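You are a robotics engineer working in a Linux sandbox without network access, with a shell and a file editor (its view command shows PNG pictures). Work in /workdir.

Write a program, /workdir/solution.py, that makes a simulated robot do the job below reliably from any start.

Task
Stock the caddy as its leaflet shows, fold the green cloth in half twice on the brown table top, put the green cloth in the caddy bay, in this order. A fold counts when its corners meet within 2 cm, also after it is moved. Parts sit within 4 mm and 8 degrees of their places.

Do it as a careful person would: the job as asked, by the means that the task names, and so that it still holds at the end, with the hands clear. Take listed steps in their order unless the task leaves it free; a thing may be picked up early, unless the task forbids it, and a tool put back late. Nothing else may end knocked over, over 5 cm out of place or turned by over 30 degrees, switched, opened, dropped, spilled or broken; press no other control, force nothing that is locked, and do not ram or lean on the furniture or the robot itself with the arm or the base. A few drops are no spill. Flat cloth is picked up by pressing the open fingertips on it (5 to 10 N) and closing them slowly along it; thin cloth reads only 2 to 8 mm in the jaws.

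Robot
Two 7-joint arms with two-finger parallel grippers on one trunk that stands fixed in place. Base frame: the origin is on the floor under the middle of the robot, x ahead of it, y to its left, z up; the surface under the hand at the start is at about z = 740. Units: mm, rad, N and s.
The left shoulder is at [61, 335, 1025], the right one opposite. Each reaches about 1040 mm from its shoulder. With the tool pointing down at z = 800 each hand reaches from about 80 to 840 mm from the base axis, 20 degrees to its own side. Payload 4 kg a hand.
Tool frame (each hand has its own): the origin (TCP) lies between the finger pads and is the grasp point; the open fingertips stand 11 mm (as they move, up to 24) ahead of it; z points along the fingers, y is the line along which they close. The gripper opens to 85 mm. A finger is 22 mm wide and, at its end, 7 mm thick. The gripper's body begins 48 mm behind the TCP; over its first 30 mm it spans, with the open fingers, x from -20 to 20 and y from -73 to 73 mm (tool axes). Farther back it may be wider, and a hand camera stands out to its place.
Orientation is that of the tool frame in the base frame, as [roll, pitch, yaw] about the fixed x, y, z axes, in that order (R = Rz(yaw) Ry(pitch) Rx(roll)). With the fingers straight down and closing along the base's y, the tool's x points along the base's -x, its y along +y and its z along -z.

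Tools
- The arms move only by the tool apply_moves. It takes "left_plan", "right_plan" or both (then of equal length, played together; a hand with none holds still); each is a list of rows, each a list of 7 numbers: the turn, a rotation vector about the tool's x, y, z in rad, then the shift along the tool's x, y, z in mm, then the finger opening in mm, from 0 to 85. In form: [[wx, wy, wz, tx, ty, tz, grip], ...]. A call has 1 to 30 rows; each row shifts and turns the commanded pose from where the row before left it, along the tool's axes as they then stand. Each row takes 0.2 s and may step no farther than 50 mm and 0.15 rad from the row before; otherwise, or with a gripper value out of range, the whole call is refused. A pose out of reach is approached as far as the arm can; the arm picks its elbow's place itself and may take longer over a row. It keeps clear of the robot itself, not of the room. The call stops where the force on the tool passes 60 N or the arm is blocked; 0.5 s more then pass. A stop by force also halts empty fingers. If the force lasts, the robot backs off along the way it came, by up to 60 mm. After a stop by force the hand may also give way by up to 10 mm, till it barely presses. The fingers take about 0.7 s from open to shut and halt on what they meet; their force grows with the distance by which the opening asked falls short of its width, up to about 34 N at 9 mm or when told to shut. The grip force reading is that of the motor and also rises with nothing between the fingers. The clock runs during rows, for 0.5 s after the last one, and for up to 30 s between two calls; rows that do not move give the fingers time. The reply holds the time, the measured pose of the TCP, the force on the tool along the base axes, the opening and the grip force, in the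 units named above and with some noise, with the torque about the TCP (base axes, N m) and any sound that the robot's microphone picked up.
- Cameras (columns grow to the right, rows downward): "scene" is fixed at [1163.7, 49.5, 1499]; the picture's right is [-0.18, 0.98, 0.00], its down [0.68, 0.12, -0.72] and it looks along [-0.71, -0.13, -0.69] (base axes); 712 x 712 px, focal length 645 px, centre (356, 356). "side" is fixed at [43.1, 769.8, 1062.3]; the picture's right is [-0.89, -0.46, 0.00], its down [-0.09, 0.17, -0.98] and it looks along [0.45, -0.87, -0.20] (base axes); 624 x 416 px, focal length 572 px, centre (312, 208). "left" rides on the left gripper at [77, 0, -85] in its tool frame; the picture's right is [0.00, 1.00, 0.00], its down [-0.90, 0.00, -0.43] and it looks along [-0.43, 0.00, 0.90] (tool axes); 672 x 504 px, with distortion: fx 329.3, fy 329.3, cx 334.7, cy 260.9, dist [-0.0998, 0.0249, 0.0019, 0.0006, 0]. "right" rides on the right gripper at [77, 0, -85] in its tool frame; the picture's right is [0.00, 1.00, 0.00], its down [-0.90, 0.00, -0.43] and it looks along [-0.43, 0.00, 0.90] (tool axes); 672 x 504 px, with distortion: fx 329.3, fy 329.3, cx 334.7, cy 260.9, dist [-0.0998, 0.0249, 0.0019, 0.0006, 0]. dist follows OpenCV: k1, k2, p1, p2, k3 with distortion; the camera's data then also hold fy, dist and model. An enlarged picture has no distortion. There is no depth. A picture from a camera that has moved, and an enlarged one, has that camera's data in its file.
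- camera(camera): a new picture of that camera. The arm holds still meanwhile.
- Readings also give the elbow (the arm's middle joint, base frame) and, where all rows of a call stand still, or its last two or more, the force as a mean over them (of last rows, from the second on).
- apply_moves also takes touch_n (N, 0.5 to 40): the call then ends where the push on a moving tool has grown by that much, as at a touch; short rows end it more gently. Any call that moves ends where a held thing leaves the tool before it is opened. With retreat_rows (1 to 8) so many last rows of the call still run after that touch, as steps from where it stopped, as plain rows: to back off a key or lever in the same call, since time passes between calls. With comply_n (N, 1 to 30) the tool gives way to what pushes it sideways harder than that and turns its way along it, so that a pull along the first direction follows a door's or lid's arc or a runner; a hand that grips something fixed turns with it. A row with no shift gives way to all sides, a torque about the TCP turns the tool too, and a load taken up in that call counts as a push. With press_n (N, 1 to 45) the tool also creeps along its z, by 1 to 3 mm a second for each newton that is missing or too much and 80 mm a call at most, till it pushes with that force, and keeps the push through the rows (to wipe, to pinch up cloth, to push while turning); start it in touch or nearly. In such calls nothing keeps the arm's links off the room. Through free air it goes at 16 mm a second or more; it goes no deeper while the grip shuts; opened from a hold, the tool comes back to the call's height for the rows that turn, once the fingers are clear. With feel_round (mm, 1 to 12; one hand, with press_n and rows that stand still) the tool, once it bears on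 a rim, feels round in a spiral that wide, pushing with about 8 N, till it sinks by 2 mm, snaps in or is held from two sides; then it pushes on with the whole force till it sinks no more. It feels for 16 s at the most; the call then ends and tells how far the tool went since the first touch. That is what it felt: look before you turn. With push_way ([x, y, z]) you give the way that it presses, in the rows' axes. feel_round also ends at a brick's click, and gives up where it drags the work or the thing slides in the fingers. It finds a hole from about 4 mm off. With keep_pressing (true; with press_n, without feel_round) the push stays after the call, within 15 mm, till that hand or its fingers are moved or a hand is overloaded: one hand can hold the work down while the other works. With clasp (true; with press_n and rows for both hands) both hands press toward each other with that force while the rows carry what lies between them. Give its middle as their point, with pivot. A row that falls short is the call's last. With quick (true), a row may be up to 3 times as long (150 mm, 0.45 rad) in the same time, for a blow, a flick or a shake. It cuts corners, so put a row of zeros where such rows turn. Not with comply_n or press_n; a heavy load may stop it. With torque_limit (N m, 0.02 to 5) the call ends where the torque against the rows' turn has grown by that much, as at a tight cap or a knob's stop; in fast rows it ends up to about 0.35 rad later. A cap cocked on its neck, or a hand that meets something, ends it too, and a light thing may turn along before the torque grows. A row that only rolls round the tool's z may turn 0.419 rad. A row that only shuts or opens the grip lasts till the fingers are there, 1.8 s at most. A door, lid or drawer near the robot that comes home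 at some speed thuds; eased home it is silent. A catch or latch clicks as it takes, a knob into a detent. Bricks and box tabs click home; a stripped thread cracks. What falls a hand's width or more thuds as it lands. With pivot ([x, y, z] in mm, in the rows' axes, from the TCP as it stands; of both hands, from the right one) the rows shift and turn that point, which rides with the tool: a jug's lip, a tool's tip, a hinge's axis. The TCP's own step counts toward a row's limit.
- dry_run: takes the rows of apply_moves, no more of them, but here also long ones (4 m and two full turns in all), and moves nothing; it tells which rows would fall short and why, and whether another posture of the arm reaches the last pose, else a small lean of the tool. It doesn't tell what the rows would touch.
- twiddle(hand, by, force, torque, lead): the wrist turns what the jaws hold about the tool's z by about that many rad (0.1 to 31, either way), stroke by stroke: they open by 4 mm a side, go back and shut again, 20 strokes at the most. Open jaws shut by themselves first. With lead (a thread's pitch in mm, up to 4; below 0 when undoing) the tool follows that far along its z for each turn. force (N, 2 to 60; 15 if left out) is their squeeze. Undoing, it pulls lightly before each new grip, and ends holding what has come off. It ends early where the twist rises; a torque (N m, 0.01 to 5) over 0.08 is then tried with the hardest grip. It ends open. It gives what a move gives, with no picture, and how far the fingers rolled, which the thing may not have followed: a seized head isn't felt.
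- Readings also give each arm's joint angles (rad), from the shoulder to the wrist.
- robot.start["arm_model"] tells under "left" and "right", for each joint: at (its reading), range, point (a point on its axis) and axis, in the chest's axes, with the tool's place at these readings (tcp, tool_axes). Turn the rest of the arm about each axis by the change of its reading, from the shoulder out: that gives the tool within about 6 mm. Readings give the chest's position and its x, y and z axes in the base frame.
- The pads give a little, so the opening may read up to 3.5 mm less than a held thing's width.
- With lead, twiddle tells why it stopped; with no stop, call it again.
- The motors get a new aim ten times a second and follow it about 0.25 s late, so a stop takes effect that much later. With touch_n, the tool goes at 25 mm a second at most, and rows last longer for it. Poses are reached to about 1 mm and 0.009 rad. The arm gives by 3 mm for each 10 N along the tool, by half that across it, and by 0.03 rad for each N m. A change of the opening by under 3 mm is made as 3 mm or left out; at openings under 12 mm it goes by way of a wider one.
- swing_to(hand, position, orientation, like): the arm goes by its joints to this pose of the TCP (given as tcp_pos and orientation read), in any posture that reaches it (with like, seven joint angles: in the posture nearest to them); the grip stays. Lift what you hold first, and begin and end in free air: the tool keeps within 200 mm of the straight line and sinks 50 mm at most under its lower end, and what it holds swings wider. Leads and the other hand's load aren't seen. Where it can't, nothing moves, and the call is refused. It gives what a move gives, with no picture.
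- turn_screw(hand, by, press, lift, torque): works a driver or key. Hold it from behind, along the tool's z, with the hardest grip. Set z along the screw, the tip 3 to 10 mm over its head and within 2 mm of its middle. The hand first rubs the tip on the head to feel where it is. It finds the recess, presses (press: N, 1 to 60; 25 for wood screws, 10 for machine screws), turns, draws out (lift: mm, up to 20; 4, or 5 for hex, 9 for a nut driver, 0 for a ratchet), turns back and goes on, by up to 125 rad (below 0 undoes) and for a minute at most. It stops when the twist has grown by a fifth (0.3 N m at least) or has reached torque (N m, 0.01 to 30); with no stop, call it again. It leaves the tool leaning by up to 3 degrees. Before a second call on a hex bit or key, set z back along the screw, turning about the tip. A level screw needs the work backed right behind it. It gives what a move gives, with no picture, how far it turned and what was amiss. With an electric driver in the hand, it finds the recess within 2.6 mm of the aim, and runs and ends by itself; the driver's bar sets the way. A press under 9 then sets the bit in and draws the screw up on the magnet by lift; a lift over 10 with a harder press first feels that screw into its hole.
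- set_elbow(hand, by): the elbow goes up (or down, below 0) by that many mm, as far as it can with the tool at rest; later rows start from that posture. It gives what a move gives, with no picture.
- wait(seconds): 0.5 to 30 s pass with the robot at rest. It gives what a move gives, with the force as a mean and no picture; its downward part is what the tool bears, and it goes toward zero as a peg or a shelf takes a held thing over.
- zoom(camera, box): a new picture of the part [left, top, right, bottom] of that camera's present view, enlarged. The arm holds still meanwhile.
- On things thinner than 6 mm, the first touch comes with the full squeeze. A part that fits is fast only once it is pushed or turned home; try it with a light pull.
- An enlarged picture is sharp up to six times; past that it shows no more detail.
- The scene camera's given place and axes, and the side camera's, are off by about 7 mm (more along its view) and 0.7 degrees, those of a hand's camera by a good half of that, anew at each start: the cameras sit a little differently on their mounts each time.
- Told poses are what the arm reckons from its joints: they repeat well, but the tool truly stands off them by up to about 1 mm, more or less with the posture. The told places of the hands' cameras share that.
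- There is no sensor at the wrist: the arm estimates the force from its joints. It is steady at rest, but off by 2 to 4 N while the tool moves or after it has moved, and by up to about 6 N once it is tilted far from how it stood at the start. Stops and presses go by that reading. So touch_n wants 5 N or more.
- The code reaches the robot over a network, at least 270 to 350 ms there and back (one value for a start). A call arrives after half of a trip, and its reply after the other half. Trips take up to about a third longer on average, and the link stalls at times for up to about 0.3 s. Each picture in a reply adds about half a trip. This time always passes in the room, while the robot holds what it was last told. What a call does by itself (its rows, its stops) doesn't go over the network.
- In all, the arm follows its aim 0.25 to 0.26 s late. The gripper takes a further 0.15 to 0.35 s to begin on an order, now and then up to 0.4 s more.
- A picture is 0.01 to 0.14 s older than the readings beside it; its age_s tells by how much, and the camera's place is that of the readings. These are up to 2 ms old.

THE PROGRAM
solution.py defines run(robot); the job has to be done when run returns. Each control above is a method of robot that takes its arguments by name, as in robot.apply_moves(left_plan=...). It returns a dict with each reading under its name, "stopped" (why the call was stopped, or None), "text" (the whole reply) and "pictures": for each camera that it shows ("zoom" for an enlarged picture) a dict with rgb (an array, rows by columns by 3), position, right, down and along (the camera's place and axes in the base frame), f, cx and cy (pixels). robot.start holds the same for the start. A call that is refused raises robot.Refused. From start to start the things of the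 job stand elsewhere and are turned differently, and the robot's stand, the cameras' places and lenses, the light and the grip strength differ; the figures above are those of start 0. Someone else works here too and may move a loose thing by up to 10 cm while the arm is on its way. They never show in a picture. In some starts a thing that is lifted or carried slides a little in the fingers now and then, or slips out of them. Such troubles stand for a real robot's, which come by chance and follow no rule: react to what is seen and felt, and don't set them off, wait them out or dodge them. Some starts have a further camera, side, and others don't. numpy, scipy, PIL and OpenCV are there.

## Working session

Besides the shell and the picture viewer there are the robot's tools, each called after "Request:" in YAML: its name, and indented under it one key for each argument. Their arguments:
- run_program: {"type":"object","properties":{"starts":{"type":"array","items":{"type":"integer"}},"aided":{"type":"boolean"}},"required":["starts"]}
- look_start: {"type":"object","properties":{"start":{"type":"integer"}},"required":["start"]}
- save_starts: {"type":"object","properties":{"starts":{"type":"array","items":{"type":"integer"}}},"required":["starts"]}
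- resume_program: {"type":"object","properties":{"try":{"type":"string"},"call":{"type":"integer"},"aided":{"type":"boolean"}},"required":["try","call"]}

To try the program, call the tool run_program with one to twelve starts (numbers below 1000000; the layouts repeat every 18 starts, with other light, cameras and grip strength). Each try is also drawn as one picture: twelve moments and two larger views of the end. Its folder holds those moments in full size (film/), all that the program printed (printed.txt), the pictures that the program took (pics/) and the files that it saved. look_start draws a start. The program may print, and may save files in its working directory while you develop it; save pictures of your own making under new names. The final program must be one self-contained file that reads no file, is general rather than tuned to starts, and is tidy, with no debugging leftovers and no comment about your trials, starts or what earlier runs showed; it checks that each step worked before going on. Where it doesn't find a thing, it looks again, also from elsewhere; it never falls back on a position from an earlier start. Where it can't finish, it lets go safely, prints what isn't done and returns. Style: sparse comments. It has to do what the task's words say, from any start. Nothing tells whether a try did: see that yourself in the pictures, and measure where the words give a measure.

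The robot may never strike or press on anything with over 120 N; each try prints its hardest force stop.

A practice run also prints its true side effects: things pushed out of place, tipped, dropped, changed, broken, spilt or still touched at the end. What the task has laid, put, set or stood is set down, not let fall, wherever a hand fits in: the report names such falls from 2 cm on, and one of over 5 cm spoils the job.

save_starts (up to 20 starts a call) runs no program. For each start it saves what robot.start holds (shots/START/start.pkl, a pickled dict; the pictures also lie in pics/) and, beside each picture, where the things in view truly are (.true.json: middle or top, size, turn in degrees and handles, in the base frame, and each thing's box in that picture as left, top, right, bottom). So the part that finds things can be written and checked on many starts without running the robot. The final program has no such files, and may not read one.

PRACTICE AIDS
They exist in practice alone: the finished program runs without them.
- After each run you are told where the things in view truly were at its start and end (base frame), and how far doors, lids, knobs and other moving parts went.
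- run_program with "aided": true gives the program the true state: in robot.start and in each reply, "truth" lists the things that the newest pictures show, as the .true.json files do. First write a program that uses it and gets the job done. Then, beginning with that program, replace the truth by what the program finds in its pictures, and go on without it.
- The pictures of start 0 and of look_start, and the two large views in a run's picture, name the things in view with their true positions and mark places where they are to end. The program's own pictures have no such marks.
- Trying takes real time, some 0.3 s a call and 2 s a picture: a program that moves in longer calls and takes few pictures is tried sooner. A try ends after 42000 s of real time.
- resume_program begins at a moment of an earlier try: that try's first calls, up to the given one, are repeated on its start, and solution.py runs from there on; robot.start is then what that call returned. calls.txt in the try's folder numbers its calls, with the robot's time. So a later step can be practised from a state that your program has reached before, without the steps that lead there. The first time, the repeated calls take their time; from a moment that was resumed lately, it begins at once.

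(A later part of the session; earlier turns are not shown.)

```bash
cd /workdir; cat solution.py | sed -n 1,520p
```

```text
"""Stocks the caddy, folds the green cloth twice and lays it in the caddy's bay."""
from contextlib import suppress
from functools import partial
from itertools import product

import cv2
import numpy as np
from scipy.ndimage import maximum_filter1d
from scipy.optimize import least_squares
from scipy.spatial.transform import Rotation

X, Y, Z = np.eye(3)
TABLE = 740.0
HANDS = ('left', 'right')


class Failed(Exception):
    """The job cannot go on."""


class Mishap(Failed):
    """A step went wrong, and may be tried again."""


def at(p, z):
    return np.array([p[0], p[1], z], float)


def unit(v):
    return v / np.linalg.norm(v)


def dist(p, q):
    return float(np.hypot(p[0] - q[0], p[1] - q[1]))


def heading(angle):
    return np.array([np.cos(angle), np.sin(angle), 0.0])


def angle_of(v):
    return float(np.arctan2(v[1], v[0]))


def wrap(angle, period=2 * np.pi):
    return (angle + period / 2) % period - period / 2


def rotation(vector):
    return cv2.Rodrigues(np.array(vector, float))[0]


def ring(n):
    a = np.arange(n) * 2 * np.pi / n
    return np.c_[np.cos(a), np.sin(a), 0 * a]


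def tip_reach(grip):
    """How far the fingertips stand ahead of the TCP at this opening."""
    return float(np.interp(grip, [0, 15, 30, 40, 50, 55, 71, 85], [24, 23.9, 23.3, 22.1, 20.6, 19.8, 15.8, 11]))


# ---------------------------------------------------------------- pictures

# Colours, told by log(red / green), log(blue / green) and the log of the brightness against the picture's median.
TONES = {
    'red': lambda a, b, light: (a + b > 0.24) & (a > 0.4),
    'yellow': lambda a, b, light: (2 * a + b < -0.18) & (a > -0.08) & (b < -0.22),
    'grey': lambda a, b, light: (b - a > -0.3) & (b - a < 0.2) & (b > -0.2) & (a > -0.13) & (light < 0.05),
    'blue': lambda a, b, light: (b - a > 0.27) & (b > 0.08),
    'green': lambda a, b, light: (a < -0.04) & (a + b < -0.17),
}
CONTRASTS = {'red': (1, -1.75, 0.75), 'yellow': (-0.6, 1.5, -1), 'grey': (-1, 0, 1), 'blue': (-1, 0, 1)}
MOUNT_SPREAD = np.array([3, 3, 7, 0.005, 0.005, 0.005])


class View:
    """A picture with its camera. `mount` is the camera's shift and turn from its told place."""

    def __init__(self, picture, mount=None, grip=None):
        self.rgb = picture['rgb'].astype(np.float32)
        self.told = np.array(picture['position'], float)
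        self.axes = np.array([picture['right'], picture['down'], picture['along']], float).T
        self.focal = np.array([picture['f'], picture.get('fy', picture['f'])], float)
        self.centre = np.array([picture['cx'], picture['cy']], float)
        self.lens = np.array(picture.get('dist', np.zeros(5)), float)
        self.mount = np.zeros(6) if mount is None else mount
        self.clear = np.pad(np.ones(np.subtract(self.rgb.shape[:2], 4), bool), 2)
        if grip is not None:
            self.clear &= ~self.fingers(grip)
        r, g, b = np.log(cv2.GaussianBlur(self.rgb, (0, 0), 0.8) + 4).transpose(2, 0, 1)
        self.hues, self.shades, self.tones = (r - g, b - g, g - np.median(g)), 40 * np.log(self.rgb + 10), {}

    def pose(self, mount=None):
        mount = self.mount if mount is None else mount
        return self.told + self.axes @ mount[:3], self.axes @ rotation(mount[3:])

    @property
    def eye(self):
        return self.pose()[0]

    def local(self, points):
        eye, axes = self.pose()
        return (np.asarray(points, float) - eye) @ axes

    def project(self, points):
        d = self.local(points)
        depth = np.maximum(d[..., 2], 1.0)
        x, y = d[..., 0] / depth, d[..., 1] / depth
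        k1, k2, p1, p2, k3 = self.lens
        r = np.minimum(x * x + y * y, 3.0)
        x, y = x * k + 2 * p1 * x * y + p2 * (r + 2 * x * x), y * k + p1 * (r + 2 * y * y) + 2 * p2 * x * y
        return np.stack([x, y], -1) * self.focal + self.centre

    def ray(self, pixel):
        """The point one unit ahead of the camera, in its frame, that this pixel shows."""
        matrix = np.array([[self.focal[0], 0, self.centre[0]], [0, self.focal[1], self.centre[1]], [0, 0, 1]])
        return np.append(cv2.undistortPoints(np.array([[pixel]], float), matrix, self.lens), 1.0)

    def sample(self, points, image=None):
        """The picture's values at a two-dimensional array of points."""
        uv = np.clip(self.project(points) - 0.5, -9, 9999).astype(np.float32)
        return cv2.remap(self.rgb if image is None else image, uv, None, cv2.INTER_LINEAR,
                         borderMode=cv2.BORDER_REPLICATE)

    def fingers(self, grip):
        """Mask of the pixels in which a hand camera sees the fingers, with some margin."""
        v, u = np.indices(self.rgb.shape[:2])
        right, down = (u - self.centre[0]) / self.focal[0], (v - self.centre[1]) / self.focal[1]
        right, down = (1 - self.lens[0] * (right ** 2 + down ** 2)) * np.array([right, down])
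        inward, mask = np.maximum(0.902 * down + 0.431, 1e-6), False
        for gap in (64, 77, 90):
            y, z = abs(right) * gap / inward, (0.902 - 0.431 * down) * gap / inward - 85
            outer = grip / 2 + np.interp(z, [-45, -38, -10, 10], [70, 44, 30, 19])
            mask = mask | (z < tip_reach(grip) + 3) & (y > grip / 2 - 4) & (y < outer)
        return mask

    def shows(self, points):
        """Which points lie in the picture and not behind the hand's own fingers."""
        uv = np.clip(np.nan_to_num(self.project(points)), 0, np.subtract(self.clear.shape[::-1], 1)).astype(int)
        return self.clear[uv[..., 1], uv[..., 0]]

    def hull(self, points):
        return cv2.convexHull(self.project(points).astype(np.float32))

    def hidden(self, points, covers):
        """Which points fall within the picture of one of these convex bodies, each given by points."""
        hulls = [self.hull(cover) for cover in covers if self.local(cover)[:, 2].min() > 40]
        return np.array([any(cv2.pointPolygonTest(hull, tuple(pixel), False) > 0 for hull in hulls)
                         for pixel in self.project(points)])

    def lift(self, local, z, mount=None):
        """Where the rays through points in the camera's frame meet the height z."""
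        eye, axes = self.pose(mount)
        rays = local @ axes.T
        return eye + rays * ((z - eye[2]) / rays[..., 2])[..., None]

    def tone(self, name):
        """Mask of the pixels that have the named colour."""
        if name not in self.tones:
            self.tones[name] = TONES[name](*self.hues).astype(np.float32)
        return self.tones[name]

    def contrast(self, name):
        """A grey picture in which the named colour is bright against what surrounds it."""
        return self.rgb @ np.array(CONTRASTS[name], np.float32)

    def edges(self, points, normals, image, reach, least):
        """Finds along each normal where a grey `image` falls, or a colour one changes, most steeply.

        Gives the hits and which of them are sound."""
        def fall(a, b):
            return a - b if image.ndim == 2 else np.linalg.norm(a - b, axis=-1)

        steps = np.linspace(-reach, reach, 41)
        line = points[:, None] + steps[:, None] * normals[:, None]
        values = cv2.GaussianBlur(self.sample(line, image), (9, 1), 1.6)
        slope = fall(values[:, :-2], values[:, 2:])
        best = np.clip(np.argmax(slope, 1), 1, 37)
        rows = np.arange(len(points))
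        before, peak, after = (slope[rows, best + k] for k in (-1, 0, 1))
        nudge = np.clip((after - before) / (2 * np.maximum(2 * peak - before - after, 1e-6)), -1, 1)
        hits = points + ((best + nudge - 19) * reach / 20)[:, None] * normals
        drop = fall(values[rows, np.maximum(best - 7, 0)], values[rows, np.minimum(best + 9, 40)])
        return hits, (drop > least) & (best > 1) & (best < 37) & self.shows(hits)


def grid(low, high, pitch, z):
    """Points of a level grid, indexed [x, y]."""
    x, y = np.meshgrid(np.arange(low[0], high[0], pitch), np.arange(low[1], high[1], pitch), indexing='ij')
    return np.stack([x, y, np.full(x.shape, float(z))], -1)


# ---------------------------------------------------------------- the caddy

class Caddy:
    """The caddy's place. Its own x runs from the block with the holes toward the bay."""
    HALF = (162.5, 100.0)
    BAY = (-86.8, 157.0, 94.4)
    FLOOR, BLOCK, RIM, PEG_TOP = 746.0, 762.0, 770.0, 807.0
    HOLES = ((-127.6, 60.1, 24.4), (-127.6, -62.0, 15.5))
    PEG = (-127.3, -6.0)

    def __init__(self, x, y, turn):
        self.pose = np.array([x, y, turn], float)
        self.centre = np.array([x, y, 0.0])
        self.axes = rotation([0, 0, turn])

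    def point(self, x, y, z):
        return self.centre + self.axes @ [x, y, z]

    def own(self, points):
        return (np.asarray(points) - self.centre) @ self.axes

    @property
    def bay(self):
        return self.point((self.BAY[0] + self.BAY[1]) / 2, 0, self.FLOOR)

    def outside(self, points):
        return (abs(self.own(points)[..., :2]) - self.HALF).max(-1)

    def raised(self, points):
        """Which points lie over the walls or the block."""
        outside = self.outside(points)
        return (outside < 4) & ((outside > -11) | (self.own(points)[..., 0] < self.BAY[0]))

    def floor(self, point, radius):
        """The height of what bears a round thing at this place."""
        if self.outside(point) > 0:
            return TABLE
        own = self.own(point)
        sunk = own[0] > self.BAY[0] or any(dist(own, hole) < hole[2] - radius + 5 for hole in self.HOLES)
        return self.FLOOR if sunk else self.BLOCK

    def outline(self, view):
        """Points on the border of the blue paint as the camera sees it, with their outward normals."""
        (length, width), (near, far, inner) = self.HALF, self.BAY
        sides = [((-length, -85), (-length, 85), (-1, 0), self.BLOCK), ((length, -85), (length, 85), (1, 0), self.RIM),
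                 ((near, -70), (near, 70), (1, 0), self.RIM), ((far, -70), (far, 70), (-1, 0), self.RIM)]
        for s in (1, -1):
            sides += [((-75, s * width), (150, s * width), (0, s), self.RIM),
                      ((-155, s * width), (-105, s * width), (0, s), self.BLOCK),
                      ((-65, s * inner), (135, s * inner), (0, -s), self.RIM)]
        rows = [[*p, *n, top, self.FLOOR] for a, b, n, top in sides for p in np.linspace(a, b, 12)]
        rows += [[x + r * n[0], y + r * n[1], -n[0], -n[1], self.BLOCK, self.BLOCK]
                 for x, y, r in self.HOLES for n in ring(32)]
        rows = np.array(rows)
        points, normals = rows[:, :2] @ self.axes.T[:2] + self.centre, rows[:, 2:4] @ self.axes.T[:2]
        facing = ((view.told - points) * normals).sum(1) > 0
        points[:, 2] = np.where(facing, rows[:, 5], rows[:, 4])
        return points + normals * view.local(points)[:, 2:] * 0.2 / view.focal[0], normals


def spot_caddy(views):
    """Matches the caddy's plan against the blue in the pictures."""
    cells = grid((200, -750), (1050, 600), 4, 764)
    blue = sum(v.sample(cells, v.tone('blue')) * v.shows(cells) for v in views).astype(np.float32)
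    patch = grid((-216, -216), (217, 217), 4, 0)
    best = (0, None)
    for turn in np.arange(0, 2 * np.pi, 0.06):
        trial = Caddy(0, 0, turn)
        paint = trial.raised(patch)
        kernel = paint - 0.6 * (~paint & (trial.outside(patch) < 22))
        score = cv2.filter2D(blue, -1, (kernel / paint.sum()).astype(np.float32), borderType=cv2.BORDER_CONSTANT)
        k = np.unravel_index(np.argmax(score), score.shape)
        if score[k] > best[0]:
            best = (score[k], Caddy(*cells[k][:2], turn))
    return best[1] if best[0] > 0.3 else None


def fit_caddy(caddy, views, reaches, mount=None, covers=()):
    """Snaps the caddy to the pictures' edges, and with it the camera's `mount` if given. None if it won't fit."""
    free = 3 if mount is None else 9
    images = [v.contrast('blue') for v in views]
    for reach in reaches:
        found, expected = [], 0
        for view, image in zip(views, images):
            points, normals = caddy.outline(view)
            shown = view.shows(points) & ~view.hidden(points, covers)
            hits, sound = view.edges(points, normals, image, reach, 18)
            sound &= shown
            expected += ((normals[shown] @ caddy.axes)[:, :2] ** 2).sum(0)
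            found.append((view, view.local(hits[sound]), caddy.own(points[sound]), normals[sound] @ caddy.axes))
        if sum(len(f[1]) for f in found) < 20:
            return None

        def misses(x):
            trial, shift = Caddy(*x[:3]), None if mount is None else x[3:]
            return np.concatenate([((trial.own(v.lift(rays, p[:, 2], shift)) - p) * n).sum(1)
                                   for v, rays, p, n in found] + [x[3:] / MOUNT_SPREAD[:free - 3]] * 4)

        start = caddy.pose if mount is None else np.r_[caddy.pose, mount]
        fit = least_squares(misses, start, loss='cauchy', f_scale=reach / 6,
                            x_scale=np.r_[3, 3, 0.02, MOUNT_SPREAD][:free])
        caddy = Caddy(*fit.x[:3])
        if mount is not None:
            mount[:] = fit.x[3:]
    normals = np.concatenate([f[3] for f in found])
    agreeing = (normals[abs(fit.fun[:len(normals)]) < 1.2, :2] ** 2).sum(0)
    return caddy if np.all(agreeing > np.maximum(0.55 * expected, 4)) else None


# ---------------------------------------------------------------- the parts

class Part:
    """A round part. Its mark is the cylinder (colour, radius, from and to what height) by which it is seen.

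    Its barrel (radius, from and to what height) is the plain cylinder under the mark, if there is one."""

    def __init__(self, name, radius, height, mark, barrel, hold, seat):
        self.name, self.radius, self.height, self.barrel = name, radius, height, barrel
        self.tone, self.mark = mark[0], mark[1:]
        self.mark_middle, self.hold, self.seat = (mark[2] + mark[3]) / 2, hold, seat
        # A mark that is about as long as it is wide tells nothing of the direction.
        self.shows_axis = abs(mark[3] - mark[2] - 2 * mark[1]) > 20
        self.reversible = seat[2] == Caddy.BLOCK
        self.entry = Caddy.PEG_TOP if self.reversible else Caddy.BLOCK
        self.foot, self.axis, self.in_camera, self.seated = None, Z, None, False

    def rims(self, foot, axis, mark=None):
        radius, low, high = mark or self.mark
        a = unit(np.cross(axis, X if abs(axis[0]) < 0.7 else Y))
        rim = radius * ring(48) @ np.array([a, np.cross(axis, a), axis])
        return np.r_[foot + low * axis + rim, foot + high * axis + rim]

    def body(self, foot, axis, margin=0):
        return self.rims(foot, axis, (self.radius + margin, -margin, self.height + margin))

    @property
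    def standing(self):
        return self.axis[2] > 0.96


def leaflet_parts():
    """The parts in the order of the leaflet's steps, each with its seat in the caddy."""
    wide, narrow = ((x, y, Caddy.FLOOR) for x, y, _ in Caddy.HOLES)
    return [Part('filler tub', 24.5, 42, ('red', 24.4, 34.2, 41.7), (23.6, 0.7, 34), 25, wide),
            Part('roller sleeve', 17, 76, ('yellow', 16.7, 1.7, 76.1), None, 44, (*Caddy.PEG, Caddy.BLOCK)),
            Part('stain bottle', 14.5, 66, ('grey', 10.4, 51.3, 66), (14.4, 0.5, 44), 24, narrow)]


def outline_hits(view, part, foot, axis, reach, caddy):
    """Seeks the mark's outline in the picture; given the caddy, all of the part's outline that is not sunk in it.

    Gives how many places were tried, and a row for each hit: eye, tangent plane's normal, rim's radius and height."""
    sight = unit(foot + part.mark_middle * axis - view.eye)
    side = unit(np.cross(axis, sight))
    ways = ring(60) @ np.array([side, np.cross(sight, side), sight])
    shapes = [part.mark, part.barrel] if caddy and part.barrel else [part.mark]
    tried, rows = 0, []
    for shape in shapes:
        radius, low, high = shape
        normals, heights = ways, np.where(ways @ axis > 0, high, low)
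        if shape is part.barrel:
            normals, heights = ways[ways @ axis < 0][::2], heights[ways @ axis < 0][::2]
        if caddy:
            along = np.arange(low + 3, high, 2.5 / max(np.linalg.norm(np.cross(axis, sight)), 0.1))
            normals, heights = np.r_[normals, np.repeat([side, -side], len(along), 0)], np.r_[heights, along, along]
        outward = normals - np.outer(normals @ axis, axis)
        points = foot + np.outer(heights, axis) + radius * outward / np.linalg.norm(outward, axis=1)[:, None]
        # The glossy cap has no steady colour of its own: close by, any edge will do.
        any_edge = shape is part.barrel or part.tone == 'grey' and reach <= 3
        hits, sound = view.edges(points, normals, view.shades if any_edge else view.contrast(part.tone), reach, 7)
        shown = view.shows(points)
        if caddy:
            shown &= ~caddy.raised(points) | (points[:, 2] > Caddy.BLOCK)
        if len(shapes) > 1 and (shape is part.mark) == (axis @ sight > 0):
            shown &= ~view.hidden(points, [part.rims(foot, axis, shapes[shape is part.mark])])
        normals = np.cross(hits - view.eye, np.cross(normals, sight))
        normals /= np.linalg.norm(normals, axis=1)[:, None]
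        tried += shown.sum()
        rows.append(np.c_[np.tile(view.eye, (len(hits), 1)), normals, radius + 0 * heights, heights][sound & shown])
    return tried, np.concatenate(rows)


def fit_part(views, part, placing, spread, reaches, caddy=None):
    """Fits the outline; placing(x) gives (foot, axis). Gives them and the share of the outline that agrees."""
    def misses(x):
        foot, axis = placing(x)
        slant = normals @ axis
        return ((foot - eyes) * normals).sum(1) + heights * slant + radii * np.sqrt(np.maximum(1 - slant ** 2, 0))

    x = np.zeros(len(spread))
    for reach in reaches:
        tried, rows = zip(*(outline_hits(view, part, *placing(x), reach, caddy) for view in views))
        rows = np.concatenate(rows)
        if len(rows) < 12:
            return (*placing(x), 0.0)
        eyes, normals, radii, heights = rows[:, :3], rows[:, 3:6], rows[:, 6], rows[:, 7]
        x = least_squares(lambda x: np.r_[misses(x), x / spread], x, loss='cauchy', f_scale=reach / 5, x_scale=spread).x
    close = abs(misses(x)) < 0.5 + np.linalg.norm(placing(x)[0] - eyes, axis=1) / 600
    return (*placing(x), close.sum() / max(sum(tried), 24 * len(views)))


def guess_part(view, part, caddy, leaning):
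    """Poses (foot, axis) that would explain a blob of the mark's colour: leaning, or else standing or lying."""
    if leaning:
        axes = np.concatenate([np.sin(a) * ring(16) + np.cos(a) * Z for a in (0.35, 0.7, 1.0, 1.3)])
        stances = [(None, z, axes) for z in range(755, 840, 7)]
    else:
        stances = [(level, level + rise, axes) for level in (TABLE, Caddy.FLOOR, Caddy.BLOCK)
                   for rise, axes in ((part.mark_middle, [Z]), (part.radius, ring(36)))]
    masks = [cv2.morphologyEx(view.tone(part.tone).astype(np.uint8), cv2.MORPH_OPEN, np.ones((k, k))) for k in (3, 7)]
    for contour in (c for mask in masks for c in cv2.findContours(mask, cv2.RETR_EXTERNAL, cv2.CHAIN_APPROX_SIMPLE)[0]):
        blob = cv2.convexHull(contour).astype(np.float32) + 0.5
        m = cv2.moments(blob)
        if m['m00'] < 40 or cv2.contourArea(contour) < 0.5 * m['m00']:
            continue
        ray = view.ray([m['m10'] / m['m00'], m['m01'] / m['m00']])
        for level, z, axes in stances:
            mark = view.lift(ray, z)
            borne = caddy.outside(mark) < 45 if leaning else caddy.floor(mark, part.radius) == level
            if not (borne and 250 < mark[0] < 1050 and abs(mark[1]) < 750 and view.shows(mark)):
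                continue
            for axis in axes:
                foot = mark - part.mark_middle * axis
                if leaning and not -4 < foot[2] - part.radius * np.hypot(*axis[:2]) - TABLE < 30:
                    continue
                shape = view.hull(part.rims(foot, axis))
                common = cv2.intersectConvexConvex(shape, blob)[0]
                if common > (0.35 if leaning else 0.5) * (cv2.contourArea(shape) + m['m00'] - common):
                    yield foot, axis


def evidence(view, part, foot, axis):
    """How much more of the mark's colour the picture has inside its silhouette than just round it."""
    shape = view.hull(part.rims(foot, axis))[:, 0] - 0.5
    low = np.maximum(shape.min(0).astype(int) - 12, 0)
    high = np.maximum(shape.max(0).astype(int) + 13, 0)
    window = np.s_[low[1]:high[1], low[0]:high[0]]
    clear, colour = view.clear[window], view.tone(part.tone)[window]
    if not clear.any():
        return 0.0
    inside = cv2.fillConvexPoly(np.zeros(clear.shape, np.uint8), ((shape - low) * 16).astype(np.int32), 1, shift=4)
    around = clear & (cv2.dilate(inside, np.ones((17, 17))) > cv2.dilate(inside, np.ones((3, 3))))
    inside = clear & (inside > 0)
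    if not around.any() or inside.sum() <= 0.4 * cv2.contourArea(shape):
        return 0.0
    return float(colour[inside].mean() - 1.5 * colour[around].mean())


def flanks(view, part, foot, axis):
    """How far the picture has an edge along both sides of the body, from 0 to 1."""
    side = unit(np.cross(axis, foot - view.eye))
    line = foot + np.linspace(0.08, 0.7, 12)[:, None] * part.height * axis
    share = 1.0
    for way in (side, -side):
        points = line[:, None] + (part.radius + np.linspace(-2.4, 2.4, 5))[:, None] * way
        shades = view.sample(points, view.shades)
        step = np.linalg.norm(shades[:, 2:] - shades[:, :-2], axis=-1).max(1)
        share *= np.mean(np.clip((step - 3) / 8, 0, 1) * view.shows(points[:, 2]))
    return float(share)


def spot_part(views, part, caddy):
    """The pose (foot, axis) on which the pictures from different places agree best, or None."""
    def colour(pose):
        scores = sorted(evidence(view, part, *pose) for view in views)
        return (scores[-1] + 2 * scores[-2]) / 3

    def merit(pose):
        return colour(pose) + np.mean([flanks(view, part, *pose) for view in views])

    def moved(pose, turn, shift=0):
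        axis = rotation(turn) @ pose[1]
        return pose[0] + part.mark_middle * (pose[1] - axis) + shift, axis

    def guesses(leaning):
        return [pose for view in views for pose in guess_part(view, part, caddy, leaning)]

    def propped(pose):
        return caddy.raised(part.body(*pose, 2)).any()

    def fitted(start, free):
        freedom = np.ones(6) if free else np.array([1, 1, 0, 0, 0, 1])
        *pose, agree = fit_part(views, part, lambda x: moved(start, (freedom * x)[3:], (freedom * x)[:3]),
                                np.repeat([15, 0.5], 3), (6, 6, 4, 2.5, 1.5), caddy)
        seen_twice = sum(view.shows(pose[0] + part.mark_middle * pose[1]) for view in views) > 1
        return seen_twice * (agree + colour(pose) / 2), pose

    def alike(a, b, angle, gap):
        return a[1] @ b[1] > np.cos(angle) and np.linalg.norm(a[0] - b[0] + part.mark_middle * (a[1] - b[1])) < gap

    best = max(guesses(False), key=lambda pose: colour(pose) + 0.06 * pose[1][2], default=None)
    if best and not best[1][2]:
        best = max((moved(best, a * Z) for a in np.radians(range(0, 360, 5))), key=merit)
    if best and colour(best) < 0.45 and merit(best) < 1.0:
        best = None
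    if not best or propped(best) or (colour(best) < 0.62 if best[1][2] else merit(best) < 1.2):
        starts = [best] if best else []
        for pose in sorted((pose for pose in guesses(True) if colour(pose) > 0.15), key=merit, reverse=True):
            if len(starts) < 9 and not any(alike(pose, start, 0.35, 15) for start in starts):
                starts.append(pose)
        score, best = fitted(best, False) if best else (0, None)
        rival, leaning = max((fitted(start, True) for start in starts), key=lambda fit: fit[0], default=(0, None))
        if rival > max(score + 0.04, 0.8):
            if not best or (propped(leaning) or rival > score + 0.25) and not alike(best, leaning, 0.2, 7):
                best = leaning
    return moved(best, np.pi * Z) if best and part.reversible and best[1][1] > 0 and best[1][2] < 0.1 else best
# ---------------------------------------------------------------- the cloth

CLOTH = np.array([305.0, 365.0])


def disc(radius):
    return cv2.getStructuringElement(cv2.MORPH_ELLIPSE, (2 * radius + 1,) * 2)


def largest(mask):
    """The mask's largest patch, without holes."""
    contours = cv2.findContours(mask.astype(np.uint8), cv2.RETR_EXTERNAL, cv2.CHAIN_APPROX_NONE)[0]
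    patch = np.zeros(mask.shape, np.uint8)
    return cv2.drawContours(patch, [max(contours, key=cv2.contourArea)], -1, 1, -1) if contours else patch


def spot_cloth(views):
    """The middle of the green that the pictures show on the table, or None."""
    cells = grid((280, -600), (1000, 750), 4, TABLE)
    green = sum(v.sample(cells, v.tone('green')) * v.shows(cells) for v in views) > 0.5
```

```bash
cd /workdir; sed -n 520,1000p solution.py
```

```text
    green = sum(v.sample(cells, v.tone('green')) * v.shows(cells) for v in views) > 0.5
    patch = cells[largest(cv2.morphologyEx(green.astype(np.uint8), cv2.MORPH_CLOSE, disc(2))) > 0]
    return patch.mean(0) if len(patch) > 300 else None


class Sheet:
    """The cloth's outline in one picture, laid on the height z: a point for each square millimetre."""

    def __init__(self, view, around, z=TABLE + 1.5):
        cells = grid(around - 380, around + 380, 1, z)
        shown = view.shows(cells)
        green = (view.sample(cells, view.tone('green')) > 0.5) & shown
        green = largest(cv2.morphologyEx(cv2.morphologyEx(green.astype(np.uint8), cv2.MORPH_CLOSE, disc(5)),
                                         cv2.MORPH_OPEN, disc(2)))
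        if green.sum() < 3000:
            raise Mishap('the cloth is not in view')
        # A pale stripe may run along the edge; it is less red than the table.
        red, near = view.sample(cells, view.hues[0]), cv2.dilate(green, disc(6)) > 0
        table = np.percentile(red[(cv2.dilate(green, disc(14)) > 0) & ~near & shown], 70)
        pale = (red < table - 0.17) & (view.sample(cells, view.hues[1]) < 0.05) & near & shown
        self.view, self.cells, self.mask = view, cells, largest(pale | (green > 0))
        self.points = cells[self.mask > 0]
        self.centre, self.area = self.points.mean(0), len(self.points)

    def edge(self, origin, way):
        """Where the line from the origin along `way` leaves the cloth."""
        offsets = self.points - origin
        along = (offsets @ way)[abs(offsets @ np.cross(Z, way)) < 8]
        if len(along) < 200:
            raise Mishap('the cloth lies oddly')
        return origin + way * (np.sort(along)[-48:].mean() + 1.5)

    def unmoved(self, view, near, radius):
        """Whether a later picture shows the outline still in its place round that point."""
        close = (np.linalg.norm((self.cells - near)[..., :2], axis=-1) < radius) & view.shows(self.cells)
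        green = view.sample(self.cells, view.tone('green'))
        inner, outer = (change(self.mask, disc(8)) != change(self.mask, disc(20)) for change in (cv2.erode, cv2.dilate))
        return green[inner & close].sum() > 0.8 * (inner & close).sum() > 400 and green[outer & close].mean() < 0.1

    def turn(self):
        """The direction of the sides that run most nearly away from the robot."""
        return wrap(np.radians(cv2.minAreaRect(self.points[:, :2].astype(np.float32))[2]), np.pi / 2)

    def corners(self, turn):
        """Near right, far right, far left and near left; NaN for one that is hidden."""
        found = []
        for way in (heading(turn + np.pi / 4 * k) for k in (-3, -1, 1, 3)):
            corner = self.points[np.argpartition(self.points @ way, -100)[-100:]].mean(0) + 6 * way
            found.append(corner if self.view.shows(corner + 9 * ring(8)).all() else np.full(3, np.nan))
        return np.array(found)


def sound_corners(corners):
    """The flat cloth's corners, with one that is hidden or rucked up rebuilt from the rest. None if they don't fit."""
    sides = np.roll(corners, -1, 0) - corners
    misfit = np.nan_to_num(abs(np.linalg.norm(sides, axis=1) - np.tile(CLOTH, 2)), nan=99)
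    if np.all(misfit < 9):
        return corners
    loose = [k for k in range(4) if misfit[k - 3] < 9 and misfit[k - 2] < 9]
    if not loose:
        return None
    k, corners = min(loose, key=lambda k: abs(sides[k - 3] @ sides[k - 2])), corners.copy()
    corners[k] = corners[k - 1] + corners[k - 3] - corners[k - 2]
    return corners


def calibrate_on_cloth(sheets, mount):
    """Sets the camera's `mount` so that its pictures of the flat cloth agree. Gives the corners, or None."""
    turn = sheets[0].turn()
    rays = [s.view.local(s.corners(turn)) for s in sheets]

    def lifted(x):
        seen = np.array([s.view.lift(r, TABLE + 1.5, x) for s, r in zip(sheets, rays)])
        return seen, np.nansum(seen, 0) / np.where(np.isfinite(seen).any(0), np.isfinite(seen).sum(0), np.nan)

    def misses(x):
        seen, corners = lifted(x)
        sides = np.linalg.norm(corners - np.roll(corners, -1, 0), axis=1) - np.tile(CLOTH, 2)
        return np.nan_to_num(np.r_[(seen - corners)[..., :2].ravel(), sides, x / MOUNT_SPREAD * 0.7])

    x = least_squares(misses, mount, loss='soft_l1', x_scale=MOUNT_SPREAD).x
    fit = least_squares(misses, x, loss='cauchy', x_scale=MOUNT_SPREAD)
    seen, corners = lifted(fit.x)
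    if (np.linalg.norm(seen - corners, axis=-1) < 3).sum() < 8:
        return None
    mount[:] = fit.x
    return sound_corners(corners)


def front_edge(views, cloth):
    """The table's edge between the cloth and the robot, a line that all views show: a point on it, and its normal."""
    best = (0, None, None)
    for turn in np.arange(-0.12, 0.121, 0.006):
        cells = at(cloth, 0) + grid((-380, -200), (-100, 200), 1, TABLE)[:, ::5] @ rotation(turn * Z).T
        scores = []
        for view in views:
            shades, shown = view.sample(cells, view.shades), view.shows(cells)
            brown = (view.sample(cells, view.hues[0]) > 0.08)[4:] & shown[4:] & shown[:-4]
            change = np.minimum(np.linalg.norm(shades[4:] - shades[:-4], axis=-1), 20)
            scores.append((change * brown).mean(1))
        score = np.prod(scores, 0)
        k = np.argmax(score)
        if score[k] > best[0]:
            near = slice(max(k - 4, 0), k + 5)
            best = (score[k], np.average(cells[2:-2, 40][near], 0, score[near]), heading(turn))
    return best[1:] if best[0] > 5 ** len(views) else None

# ---------------------------------------------------------------- the arms

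DOWN = np.diag([-1.0, 1.0, -1.0])
LEVEL = np.zeros(3)
CRUISE = 895.0


def attitude(yaw, lean=LEVEL):
    """Tool axes: fingers down, turned by yaw, then tipped so that the hand's body leans along `lean` (rad)."""
    return rotation(np.cross(Z, lean)) @ rotation(yaw * Z) @ DOWN


def yaw_and_lean(axes):
    flat = at(-axes[:, 2], 0)
    lean = flat / max(np.linalg.norm(flat), 1e-9) * np.arctan2(np.linalg.norm(flat), -axes[2, 2])
    return angle_of((rotation(-np.cross(Z, lean)) @ axes @ DOWN)[:, 0]), lean


class Arm:
    """One arm. A pose is [x, y, z, yaw, lean (3), grip]; waypoints are dicts that change some of it."""
    WRIST, NEAREST, REACH = 310.0, 270.0, 716.0

    def __init__(self, rig, name):
        self.rig, self.name = rig, name
        self.model = rig.robot.start['arm_model'][name]
        self.chest = np.array(rig.reading['chest position'], float)
        self.shoulder = self.joints(self.model['at'])[2][1] + self.chest
        self.home = np.array([380, np.sign(self.shoulder[1]) * 480, 1020])
        self.mount, self.grip = np.zeros(6), 85.0

    def read(self, key):
        return np.array(self.rig.reading[f'{self.name}_{key}'], float)

    @property
    def position(self):
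        return self.read('tcp_pos')

    @property
    def axes(self):
        return Rotation.from_euler('xyz', self.read('orientation')).as_matrix()

    @property
    def width(self):
        return float(self.read('grip_width'))

    def to_wrist(self, position, lean=LEVEL):
        return position - self.WRIST * attitude(0, lean)[:, 2] - self.shoulder

    def roll(self, position, yaw, lean=LEVEL):
        """The yaw counted from the arm's own plane. The last joint cannot pass 0."""
        return (yaw - angle_of(self.to_wrist(position, lean))) % (2 * np.pi)

    def reaches(self, position, yaw, lean=LEVEL):
        return (self.NEAREST < np.linalg.norm(self.to_wrist(position, lean)) < self.REACH
                and 0.5 < self.roll(position, yaw, lean) < 2 * np.pi - 0.5)

    def pulled_in(self, position, lean=LEVEL):
        """The nearest place at this height that is well within reach."""
        wrist = self.to_wrist(position, lean)
        room = np.sqrt((self.REACH - 10) ** 2 - wrist[2] ** 2)
        return position - unit(at(wrist, 0)) * max(0, np.hypot(*wrist[:2]) - room)

    def pose(self):
        yaw, lean = yaw_and_lean(self.axes)
        return self.changed(np.r_[self.position, yaw, lean, self.grip], dict(yaw=yaw))

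    def changed(self, pose, waypoint):
        """A `yaw` is reached the way round that the last joint allows, `axes` the shortest way."""
        yaw, lean, grip = waypoint.get('yaw', pose[3]), waypoint.get('lean', pose[4:7]), waypoint.get('grip', pose[7])
        if 'axes' in waypoint:
            yaw, lean = yaw_and_lean(waypoint['axes'])
        position = np.array(waypoint.get('to', pose[:3]), float) + waypoint.get('by', 0)
        if 'tip' in waypoint:
            position = waypoint['tip'] - attitude(yaw, lean)[:, 2] * tip_reach(grip)
        position[2] = waypoint.get('z', position[2])
        if 'yaw' in waypoint:
            return np.r_[position, angle_of(self.to_wrist(position, lean)) + self.roll(position, yaw, lean), lean, grip]
        return np.r_[position, pose[3] + wrap(yaw - pose[3]), lean, grip]

    def go(self, *waypoints, **options):
        return self.rig.go({self: waypoints}, **options)

    def joints(self, angles):
        """Tool place and axes, and the joints' points and axes, from the chest."""
        turn, shift, points, axes = np.eye(3), np.zeros(3), [], []
        for point, axis, change in zip(self.model['point'], self.model['axis'], np.subtract(angles, self.model['at'])):
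            point, axis = np.array(point), unit(np.array(axis))
            points.append(turn @ point + shift)
            axes.append(turn @ axis)
            step = rotation(axis * change)
            shift, turn = turn @ (point - step @ point) + shift, turn @ step
        return (turn @ self.model['tcp'] + shift, turn @ np.array(self.model['tool_axes']).T,
                np.array(points), np.array(axes))

    def swing(self, position):
        """Goes there with the elbow straight up, the posture that `roll` and `reaches` reckon with."""
        goal = attitude(np.pi + np.sign(self.read('joint angles')[6]) * np.pi / 2)
        angles = np.array([np.sign(self.model['axis'][0][2]) * angle_of(self.to_wrist(position)), 0.7, 0, 1.4, 0, 1, 0])
        for _ in range(80):
            tcp, tool, points, axes = self.joints(angles)
            miss = np.r_[(position - self.chest - tcp) / 300, Rotation.from_matrix(goal @ tool.T).as_rotvec()]
            jacobian = np.r_[np.cross(axes, tcp - points).T / 300, axes.T] * [1, 1, 0, 1, 1, 1, 1]
            step = jacobian.T @ np.linalg.solve(jacobian @ jacobian.T + 1e-3 * np.eye(6), miss)
            angles += step / max(1, abs(step).max() / 0.4)
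        self.rig.call('swing_to', hand=self.name, position=position.tolist(), like=wrap(angles).tolist(),
                      orientation=Rotation.from_matrix(goal).as_euler('xyz').tolist())

    def look(self):
        picture = self.rig.robot.camera(camera=self.name)['pictures'][self.name]
        return View(picture, self.mount, self.width)

    def vantage(self, target, yaw, height):
        """Where the TCP goes for the camera to see the target from that high, clear of the fingers."""
        return self.pulled_in(at(target, TABLE + height - 85) + heading(yaw) * (77 - 0.2 * height))

    def fly(self, position, yaw, lean=LEVEL, **more):
        """Goes there over everything that stands on the table."""
        here, height = self.pose(), max(position[2], CRUISE)
        self.go(dict(to=self.pulled_in(at(here, max(here[2], CRUISE)), here[4:7])),
                dict(to=self.pulled_in(at(position, height), lean), yaw=yaw, lean=lean, **more), dict(to=position))

    def look_at(self, target, yaw, height):
        position = self.vantage(target, yaw, height)
        roll = self.roll(position, yaw)
        self.fly(position, yaw + np.clip(roll, 0.55, 2 * np.pi - 0.55) - roll)
        return self.look()

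    def park(self):
        self.fly(self.home, np.pi, grip=85)

    def withdraw(self):
        """Lowers what the hand still holds until it is borne, lets go, backs off and parks."""
        if self.width > self.grip + 1.2 and self.position[2] > 800:
            self.go(dict(z=TABLE + 30), touch_n=8, step=10)
        if self.position[2] < CRUISE:
            lean = self.pose()[4:7]
            self.rig.play({self: [[0] * 6 + [min(self.width + 25, 85)]] * 4})
            with suppress(Mishap):
                self.go(dict(by=-40 * self.axes[:, 2], lean=0.8 * lean), dict(by=60 * Z, lean=0.6 * lean), step=20)
        if np.linalg.norm(self.position - self.home) > 20:
            self.park()


class Rig:
    def __init__(self, robot):
        self.robot, self.reading = robot, robot.start
        self.left, self.right = Arm(self, 'left'), Arm(self, 'right')

    def start_views(self):
        mounts = {arm.name: arm.mount for arm in (self.left, self.right)}
        return [View(picture, mounts.get(name), 85 if name in mounts else None)
                for name, picture in self.robot.start['pictures'].items()]

    def fixed_views(self):
        """New pictures of the cameras that stand in the room."""
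        return [View(self.robot.camera(camera=name)['pictures'][name])
                for name in self.robot.start['pictures'] if name not in HANDS]

    def withdraw(self):
        self.left.withdraw()
        self.right.withdraw()

    def call(self, control, **arguments):
        try:
            self.reading = getattr(self.robot, control)(**arguments)
        except self.robot.Refused as refusal:
            raise Failed(f'{control} was refused: {refusal}') from None
        return self.reading['stopped']

    def play(self, plans, **options):
        for arm, rows in plans.items():
            arm.grip = rows[-1][6]
        return self.call('apply_moves', **{f'{arm.name}_plan': np.array(rows, float).tolist()
                                           for arm, rows in plans.items()}, **options)

    def go(self, paths, step=45, turn=0.14, rest=0, **options):
        """Moves the arms together through their waypoints. With touch_n, tells whether a touch ended it."""
        poses = {arm: [arm.pose()] for arm in paths}
        for waypoints in zip(*paths.values()):
            legs = {arm: (poses[arm][-1], arm.changed(poses[arm][-1], w)) for arm, w in zip(paths, waypoints)}
            count = int(max(max(np.linalg.norm((b - a)[:3]) / step, np.linalg.norm((b - a)[3:7]) / turn)
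                            for a, b in legs.values())) + 1
            for arm, (a, b) in legs.items():
                poses[arm] += [np.r_[p[:7], b[7]] for p in np.linspace(a, b, count + 1)[1:]]
        rows = {}
        for arm, path in poses.items():
            path += path[-1:] * rest
            frames = [attitude(p[3], p[4:7]) for p in path]
            rows[arm] = [[*Rotation.from_matrix(f.T @ g).as_rotvec(), *f.T @ (q - p)[:3], q[7]]
                         for p, q, f, g in zip(path, path[1:], frames, frames[1:])]
        for first in range(0, len(path) - 1, 30):
            stopped = self.play({arm: rows[arm][first:first + 30] for arm in rows}, **options)
            if stopped and 'touch_n' in options:
                return True
            if stopped:
                raise Mishap(f'a move was stopped: {stopped}')
            for arm, path in poses.items():
                goal = path[min(first + 30, len(path) - 1)]
                turned = Rotation.from_matrix(arm.axes.T @ attitude(goal[3], goal[4:7])).magnitude()
                if np.linalg.norm(arm.position - goal[:3]) > 15 or turned > 0.1:
                    raise Mishap(f'the {arm.name} hand fell short of a pose')
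        return False



# ---------------------------------------------------------------- stocking

def hand_points(grip):
    """Points on the outside of the fingers, the gripper and its camera, in the tool frame."""
    tip, half = tip_reach(grip), grip / 2
    points = [(x * wide, y * side, z) for x in (-1, 0, 1) for y in (-1, 1) for wide, side, z in (
        (11, half, tip), (11, half + 8, tip), (11, half + 11, tip - 18), (12, half + 16, tip - 35),
        (16, half + 27, tip - 48), (20, 63 + grip / 8, -52), (20, 63 + grip / 8, -80), (20, 30, -48))]
    points += [(*p[:2], z) for p in 45 * ring(12) for z in (-80, -120)]
    points += [(x, y, -72) for x in (45, 65, 95) for y in (-46, -23, 0, 23, 46)]
    return np.array(points, float)


def clearance(points, posts):
    """Least distance of the points from upright cylinders (place, radius, top)."""
    return min([np.maximum(np.hypot(*(points[:, :2] - place[:2]).T) - radius, points[:, 2] - top).min()
                for place, radius, top in posts] + [99.0])


def upright_tilt(axis):
    """How far the hand leans, away from its camera, when a part with this axis in the tool frame is upright."""
    return np.arctan2(axis[0], -axis[2])


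def resting_tilt(axis):
    """The tilt at which the hand sets such a part down: upright if it can lean that far, else lying."""
    if abs(axis[1]) > 0.7:
        return 0.0
    tilt = upright_tilt(axis)
    return tilt if abs(tilt) < 0.7 else wrap(tilt + np.pi / 2, np.pi)


class Stocking:
    """Finds the caddy and the parts and seats them, with the right hand. `held` is (foot, axis) in the tool frame."""
    LEEWAY = 18  # Room under a carried part: enough if it slides in the fingers, little to fall if it slips out.

    def __init__(self, rig):
        self.rig, self.arm, self.parts = rig, rig.right, leaflet_parts()
        self.caddy, self.held, self.span, self.misses = None, None, 0, 0

    def views_round(self, place):
        turns = (-1, 0, 1) if self.arm.pose()[3] < np.pi else (1, 0, -1)
        return [self.arm.look_at(place - 35 * k * Y, np.pi + k * np.pi / 2, 400) for k in turns]

    def survey(self):
        """Finds the caddy and the parts beside it, and sets the hand camera's mount by the caddy."""
        arm, views = self.arm, self.rig.start_views()
        self.rig.left.swing(self.rig.left.home)
        older = [view for view in views if view.mount is arm.mount]
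        guess = spot_caddy(older) or spot_caddy(views)
        arm.swing(arm.vantage(guess.centre if guess else arm.position, np.pi, 400))
        for attempt in range(4):
            views = self.views_round((guess.centre if guess else at((560, -300 + 150 * attempt), 0)) + 95 * Y)
            guess = spot_caddy(views)
            self.caddy = guess and fit_caddy(guess, views + older, (14, 8, 4, 3), arm.mount)
            if self.caddy:
                self.spot_parts(views)
                for part in self.parts:
                    if part.foot is None:
                        self.find(part)
                return
            arm.mount[:], older = 0, []
            guess = guess or spot_caddy(self.rig.fixed_views())
        raise Failed('the caddy was not found')

    def refit(self, views, guess=None):
        """Sharpens the caddy's place; tells whether the pictures show it where it was, or where guessed."""
        covers = [part.body(part.foot, part.axis, 3) for part in self.parts if part.foot is not None]
        caddy = fit_caddy(guess or self.caddy, views, (14, 8, 4, 3) if guess else (5, 3, 2), covers=covers)
        if caddy:
            self.caddy = caddy
            for part in self.parts:
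                part.foot = caddy.point(*part.seat) if part.seated else part.foot
        return caddy is not None

    def follow(self, views):
        """As refit, but also takes up a caddy that was moved."""
        return self.refit(views) or self.refit(views, spot_caddy(views))

    def find_caddy(self):
        for offset in (0, 150 * Y, -150 * Y):
            views = self.views_round(self.caddy.centre + offset)
            if self.refit(views, spot_caddy(views)):
                return
        raise Failed('the caddy was not found again')

    def spot_parts(self, views):
        """Notes where the pictures show the parts that are still loose; gives those."""
        poses = {part: spot_part(views, part, self.caddy) for part in self.parts if not part.seated}
        for part, pose in poses.items():
            part.foot, part.axis = pose or (part.foot, part.axis)
        return [part for part, pose in poses.items() if pose]

    def find(self, part):
        """Looks for the part where it was last seen, and then over the rest of the table."""
        places = [self.caddy.centre + offset for offset in (150 * Y, 0, 330 * Y, -200 * Y)]
        for place in places if part.foot is None else [part.foot, *places]:
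            views = self.views_round(place)
            if not self.follow(views):
                self.find_caddy()
            if part in self.spot_parts(views):
                return
        raise Failed(f'the {part.name} was not found')

    def posts(self, but):
        """What stands on the table and on the caddy."""
        posts = [(self.caddy.point(*Caddy.PEG, 0), 8, Caddy.PEG_TOP)]
        for part in self.parts:
            if part is not but and part.foot is not None:
                top = part.body(part.foot, part.axis)[:, 2].max()
                posts += [(part.foot + k * part.height * part.axis, part.radius, top) for k in (0, 0.5, 1)]
        return posts

    def room(self, part, position, yaw, lean, grip):
        """How much room the hand has in this pose."""
        points = position + hand_points(grip) @ attitude(yaw, lean).T
        own, outside = self.caddy.own(points), self.caddy.outside(points)
        inside = np.min([own[:, 0] - Caddy.BAY[0], Caddy.BAY[1] - own[:, 0], Caddy.BAY[2] - abs(own[:, 1])], 0)
        above = 2 * (own[:, 2] - np.where(own[:, 0] < Caddy.BAY[0] - 8, Caddy.BLOCK, Caddy.RIM))
        # The leaflet may stand right behind a far part, leaning back.
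        behind = max(part.body(part.foot, part.axis, 8)[:, 0].max(), self.caddy.centre[0] + Caddy.HALF[0] + 20)
        return min(clearance(points, self.posts(part)), np.max([outside, inside, above], 0).min(),
                   (behind + 0.4 * (points[:, 2] - TABLE) - points[:, 0]).min())

    def grasps(self, part):
        """Ways to take the part: the TCP's place, the yaw, the tilt and the span between the jaws."""
        across = 2 * part.radius
        if part.standing:
            tip = part.foot + part.hold * part.axis
            for yaw, tilt in product(np.arange(24) * np.pi / 12, np.arange(-4, 5) * 0.15):
                yield tip + Z * (tip_reach(across) * np.cos(tilt) + 11 * abs(tilt)), yaw, tilt, across
            return
        quarters, shifts = (range(4), (0, -1, 1)) if part.axis[2] < 0.25 else ((0, 2), (0, 1, 1.6))
        ways = list(product(quarters, np.arange(-2, 3) * 0.25, shifts))
        # To stand a lying part up the hand leans far over its top, and there is room for that only toward the right.
        for quarter, tilt, shift in ways + [(0, 0.95, 0)] * bool(part.axis[1] < -0.8):
            yaw, span = angle_of(part.axis) + quarter * np.pi / 2, part.height if quarter % 2 else across
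            along = attitude(yaw, tilt * heading(yaw))[:, 2]
            aside = 4 * heading(yaw) if quarter % 2 else 9 * part.axis
            tip = part.foot + part.axis * part.height / 2 + 8 * along + shift * aside
            tip[2] = max(tip[2], part.body(part.foot, part.axis)[:, 2].min() + 5 + 11 * np.sin(abs(tilt)))
            yield tip - tip_reach(span) * along, yaw, tilt, span

    def best_grasp(self, part):
        """The one with most room, or None. The hand leans only as far as the reach asks, or to stand the part up."""
        options = []
        for position, yaw, tilt, span in self.grasps(part):
            lean = tilt * heading(yaw)
            axis = part.axis @ attitude(yaw, lean)
            if self.arm.reaches(position + 60 * Z, yaw, lean) and -0.65 < resting_tilt(axis) < 0.9:
                room = self.room(part, position, yaw, lean, min(span + 18, 85))
                stands = -axis[2] > 0.78 and room > 4
                turn = abs(self.arm.roll(position, yaw, lean) - np.pi)
                merit = min(room, 20) + 40 * stands - 25 * abs(tilt) - 12 * (span == part.height) - turn
                options += [(merit, position, yaw, tilt, span)] * bool(room > 3)
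        return max(options, key=lambda o: o[0])[1:] if options else None

    def nudge(self, part):
        """Draws the part away from the caddy's walls with the shut fingertips on top of it."""
        arm, caddy, middle = self.arm, self.caddy, part.foot + 0.45 * part.height * part.axis
        own, top = caddy.own(middle)[:2], middle[2] + (0.55 * part.height if part.standing else part.radius)
        high = part.body(part.foot, part.axis)[:, 2].max() + 25 - top
        out = own - np.clip(own, np.negative(Caddy.HALF), Caddy.HALF)
        way = unit(caddy.axes[:, :2] @ out if out.any() else at(caddy.bay - middle, 0))
        goal = at(middle, top + tip_reach(0))
        yaws = [yaw for yaw in angle_of(way) + np.arange(4) * np.pi / 2 if arm.reaches(goal + 65 * Z, yaw)]
        if not yaws:
            raise Failed(f'the {part.name} is out of reach')
        yaw = max(yaws, key=lambda a: min(self.room(part, goal, a, LEVEL, 0), 6) + 9 * abs(heading(a) @ way))
```

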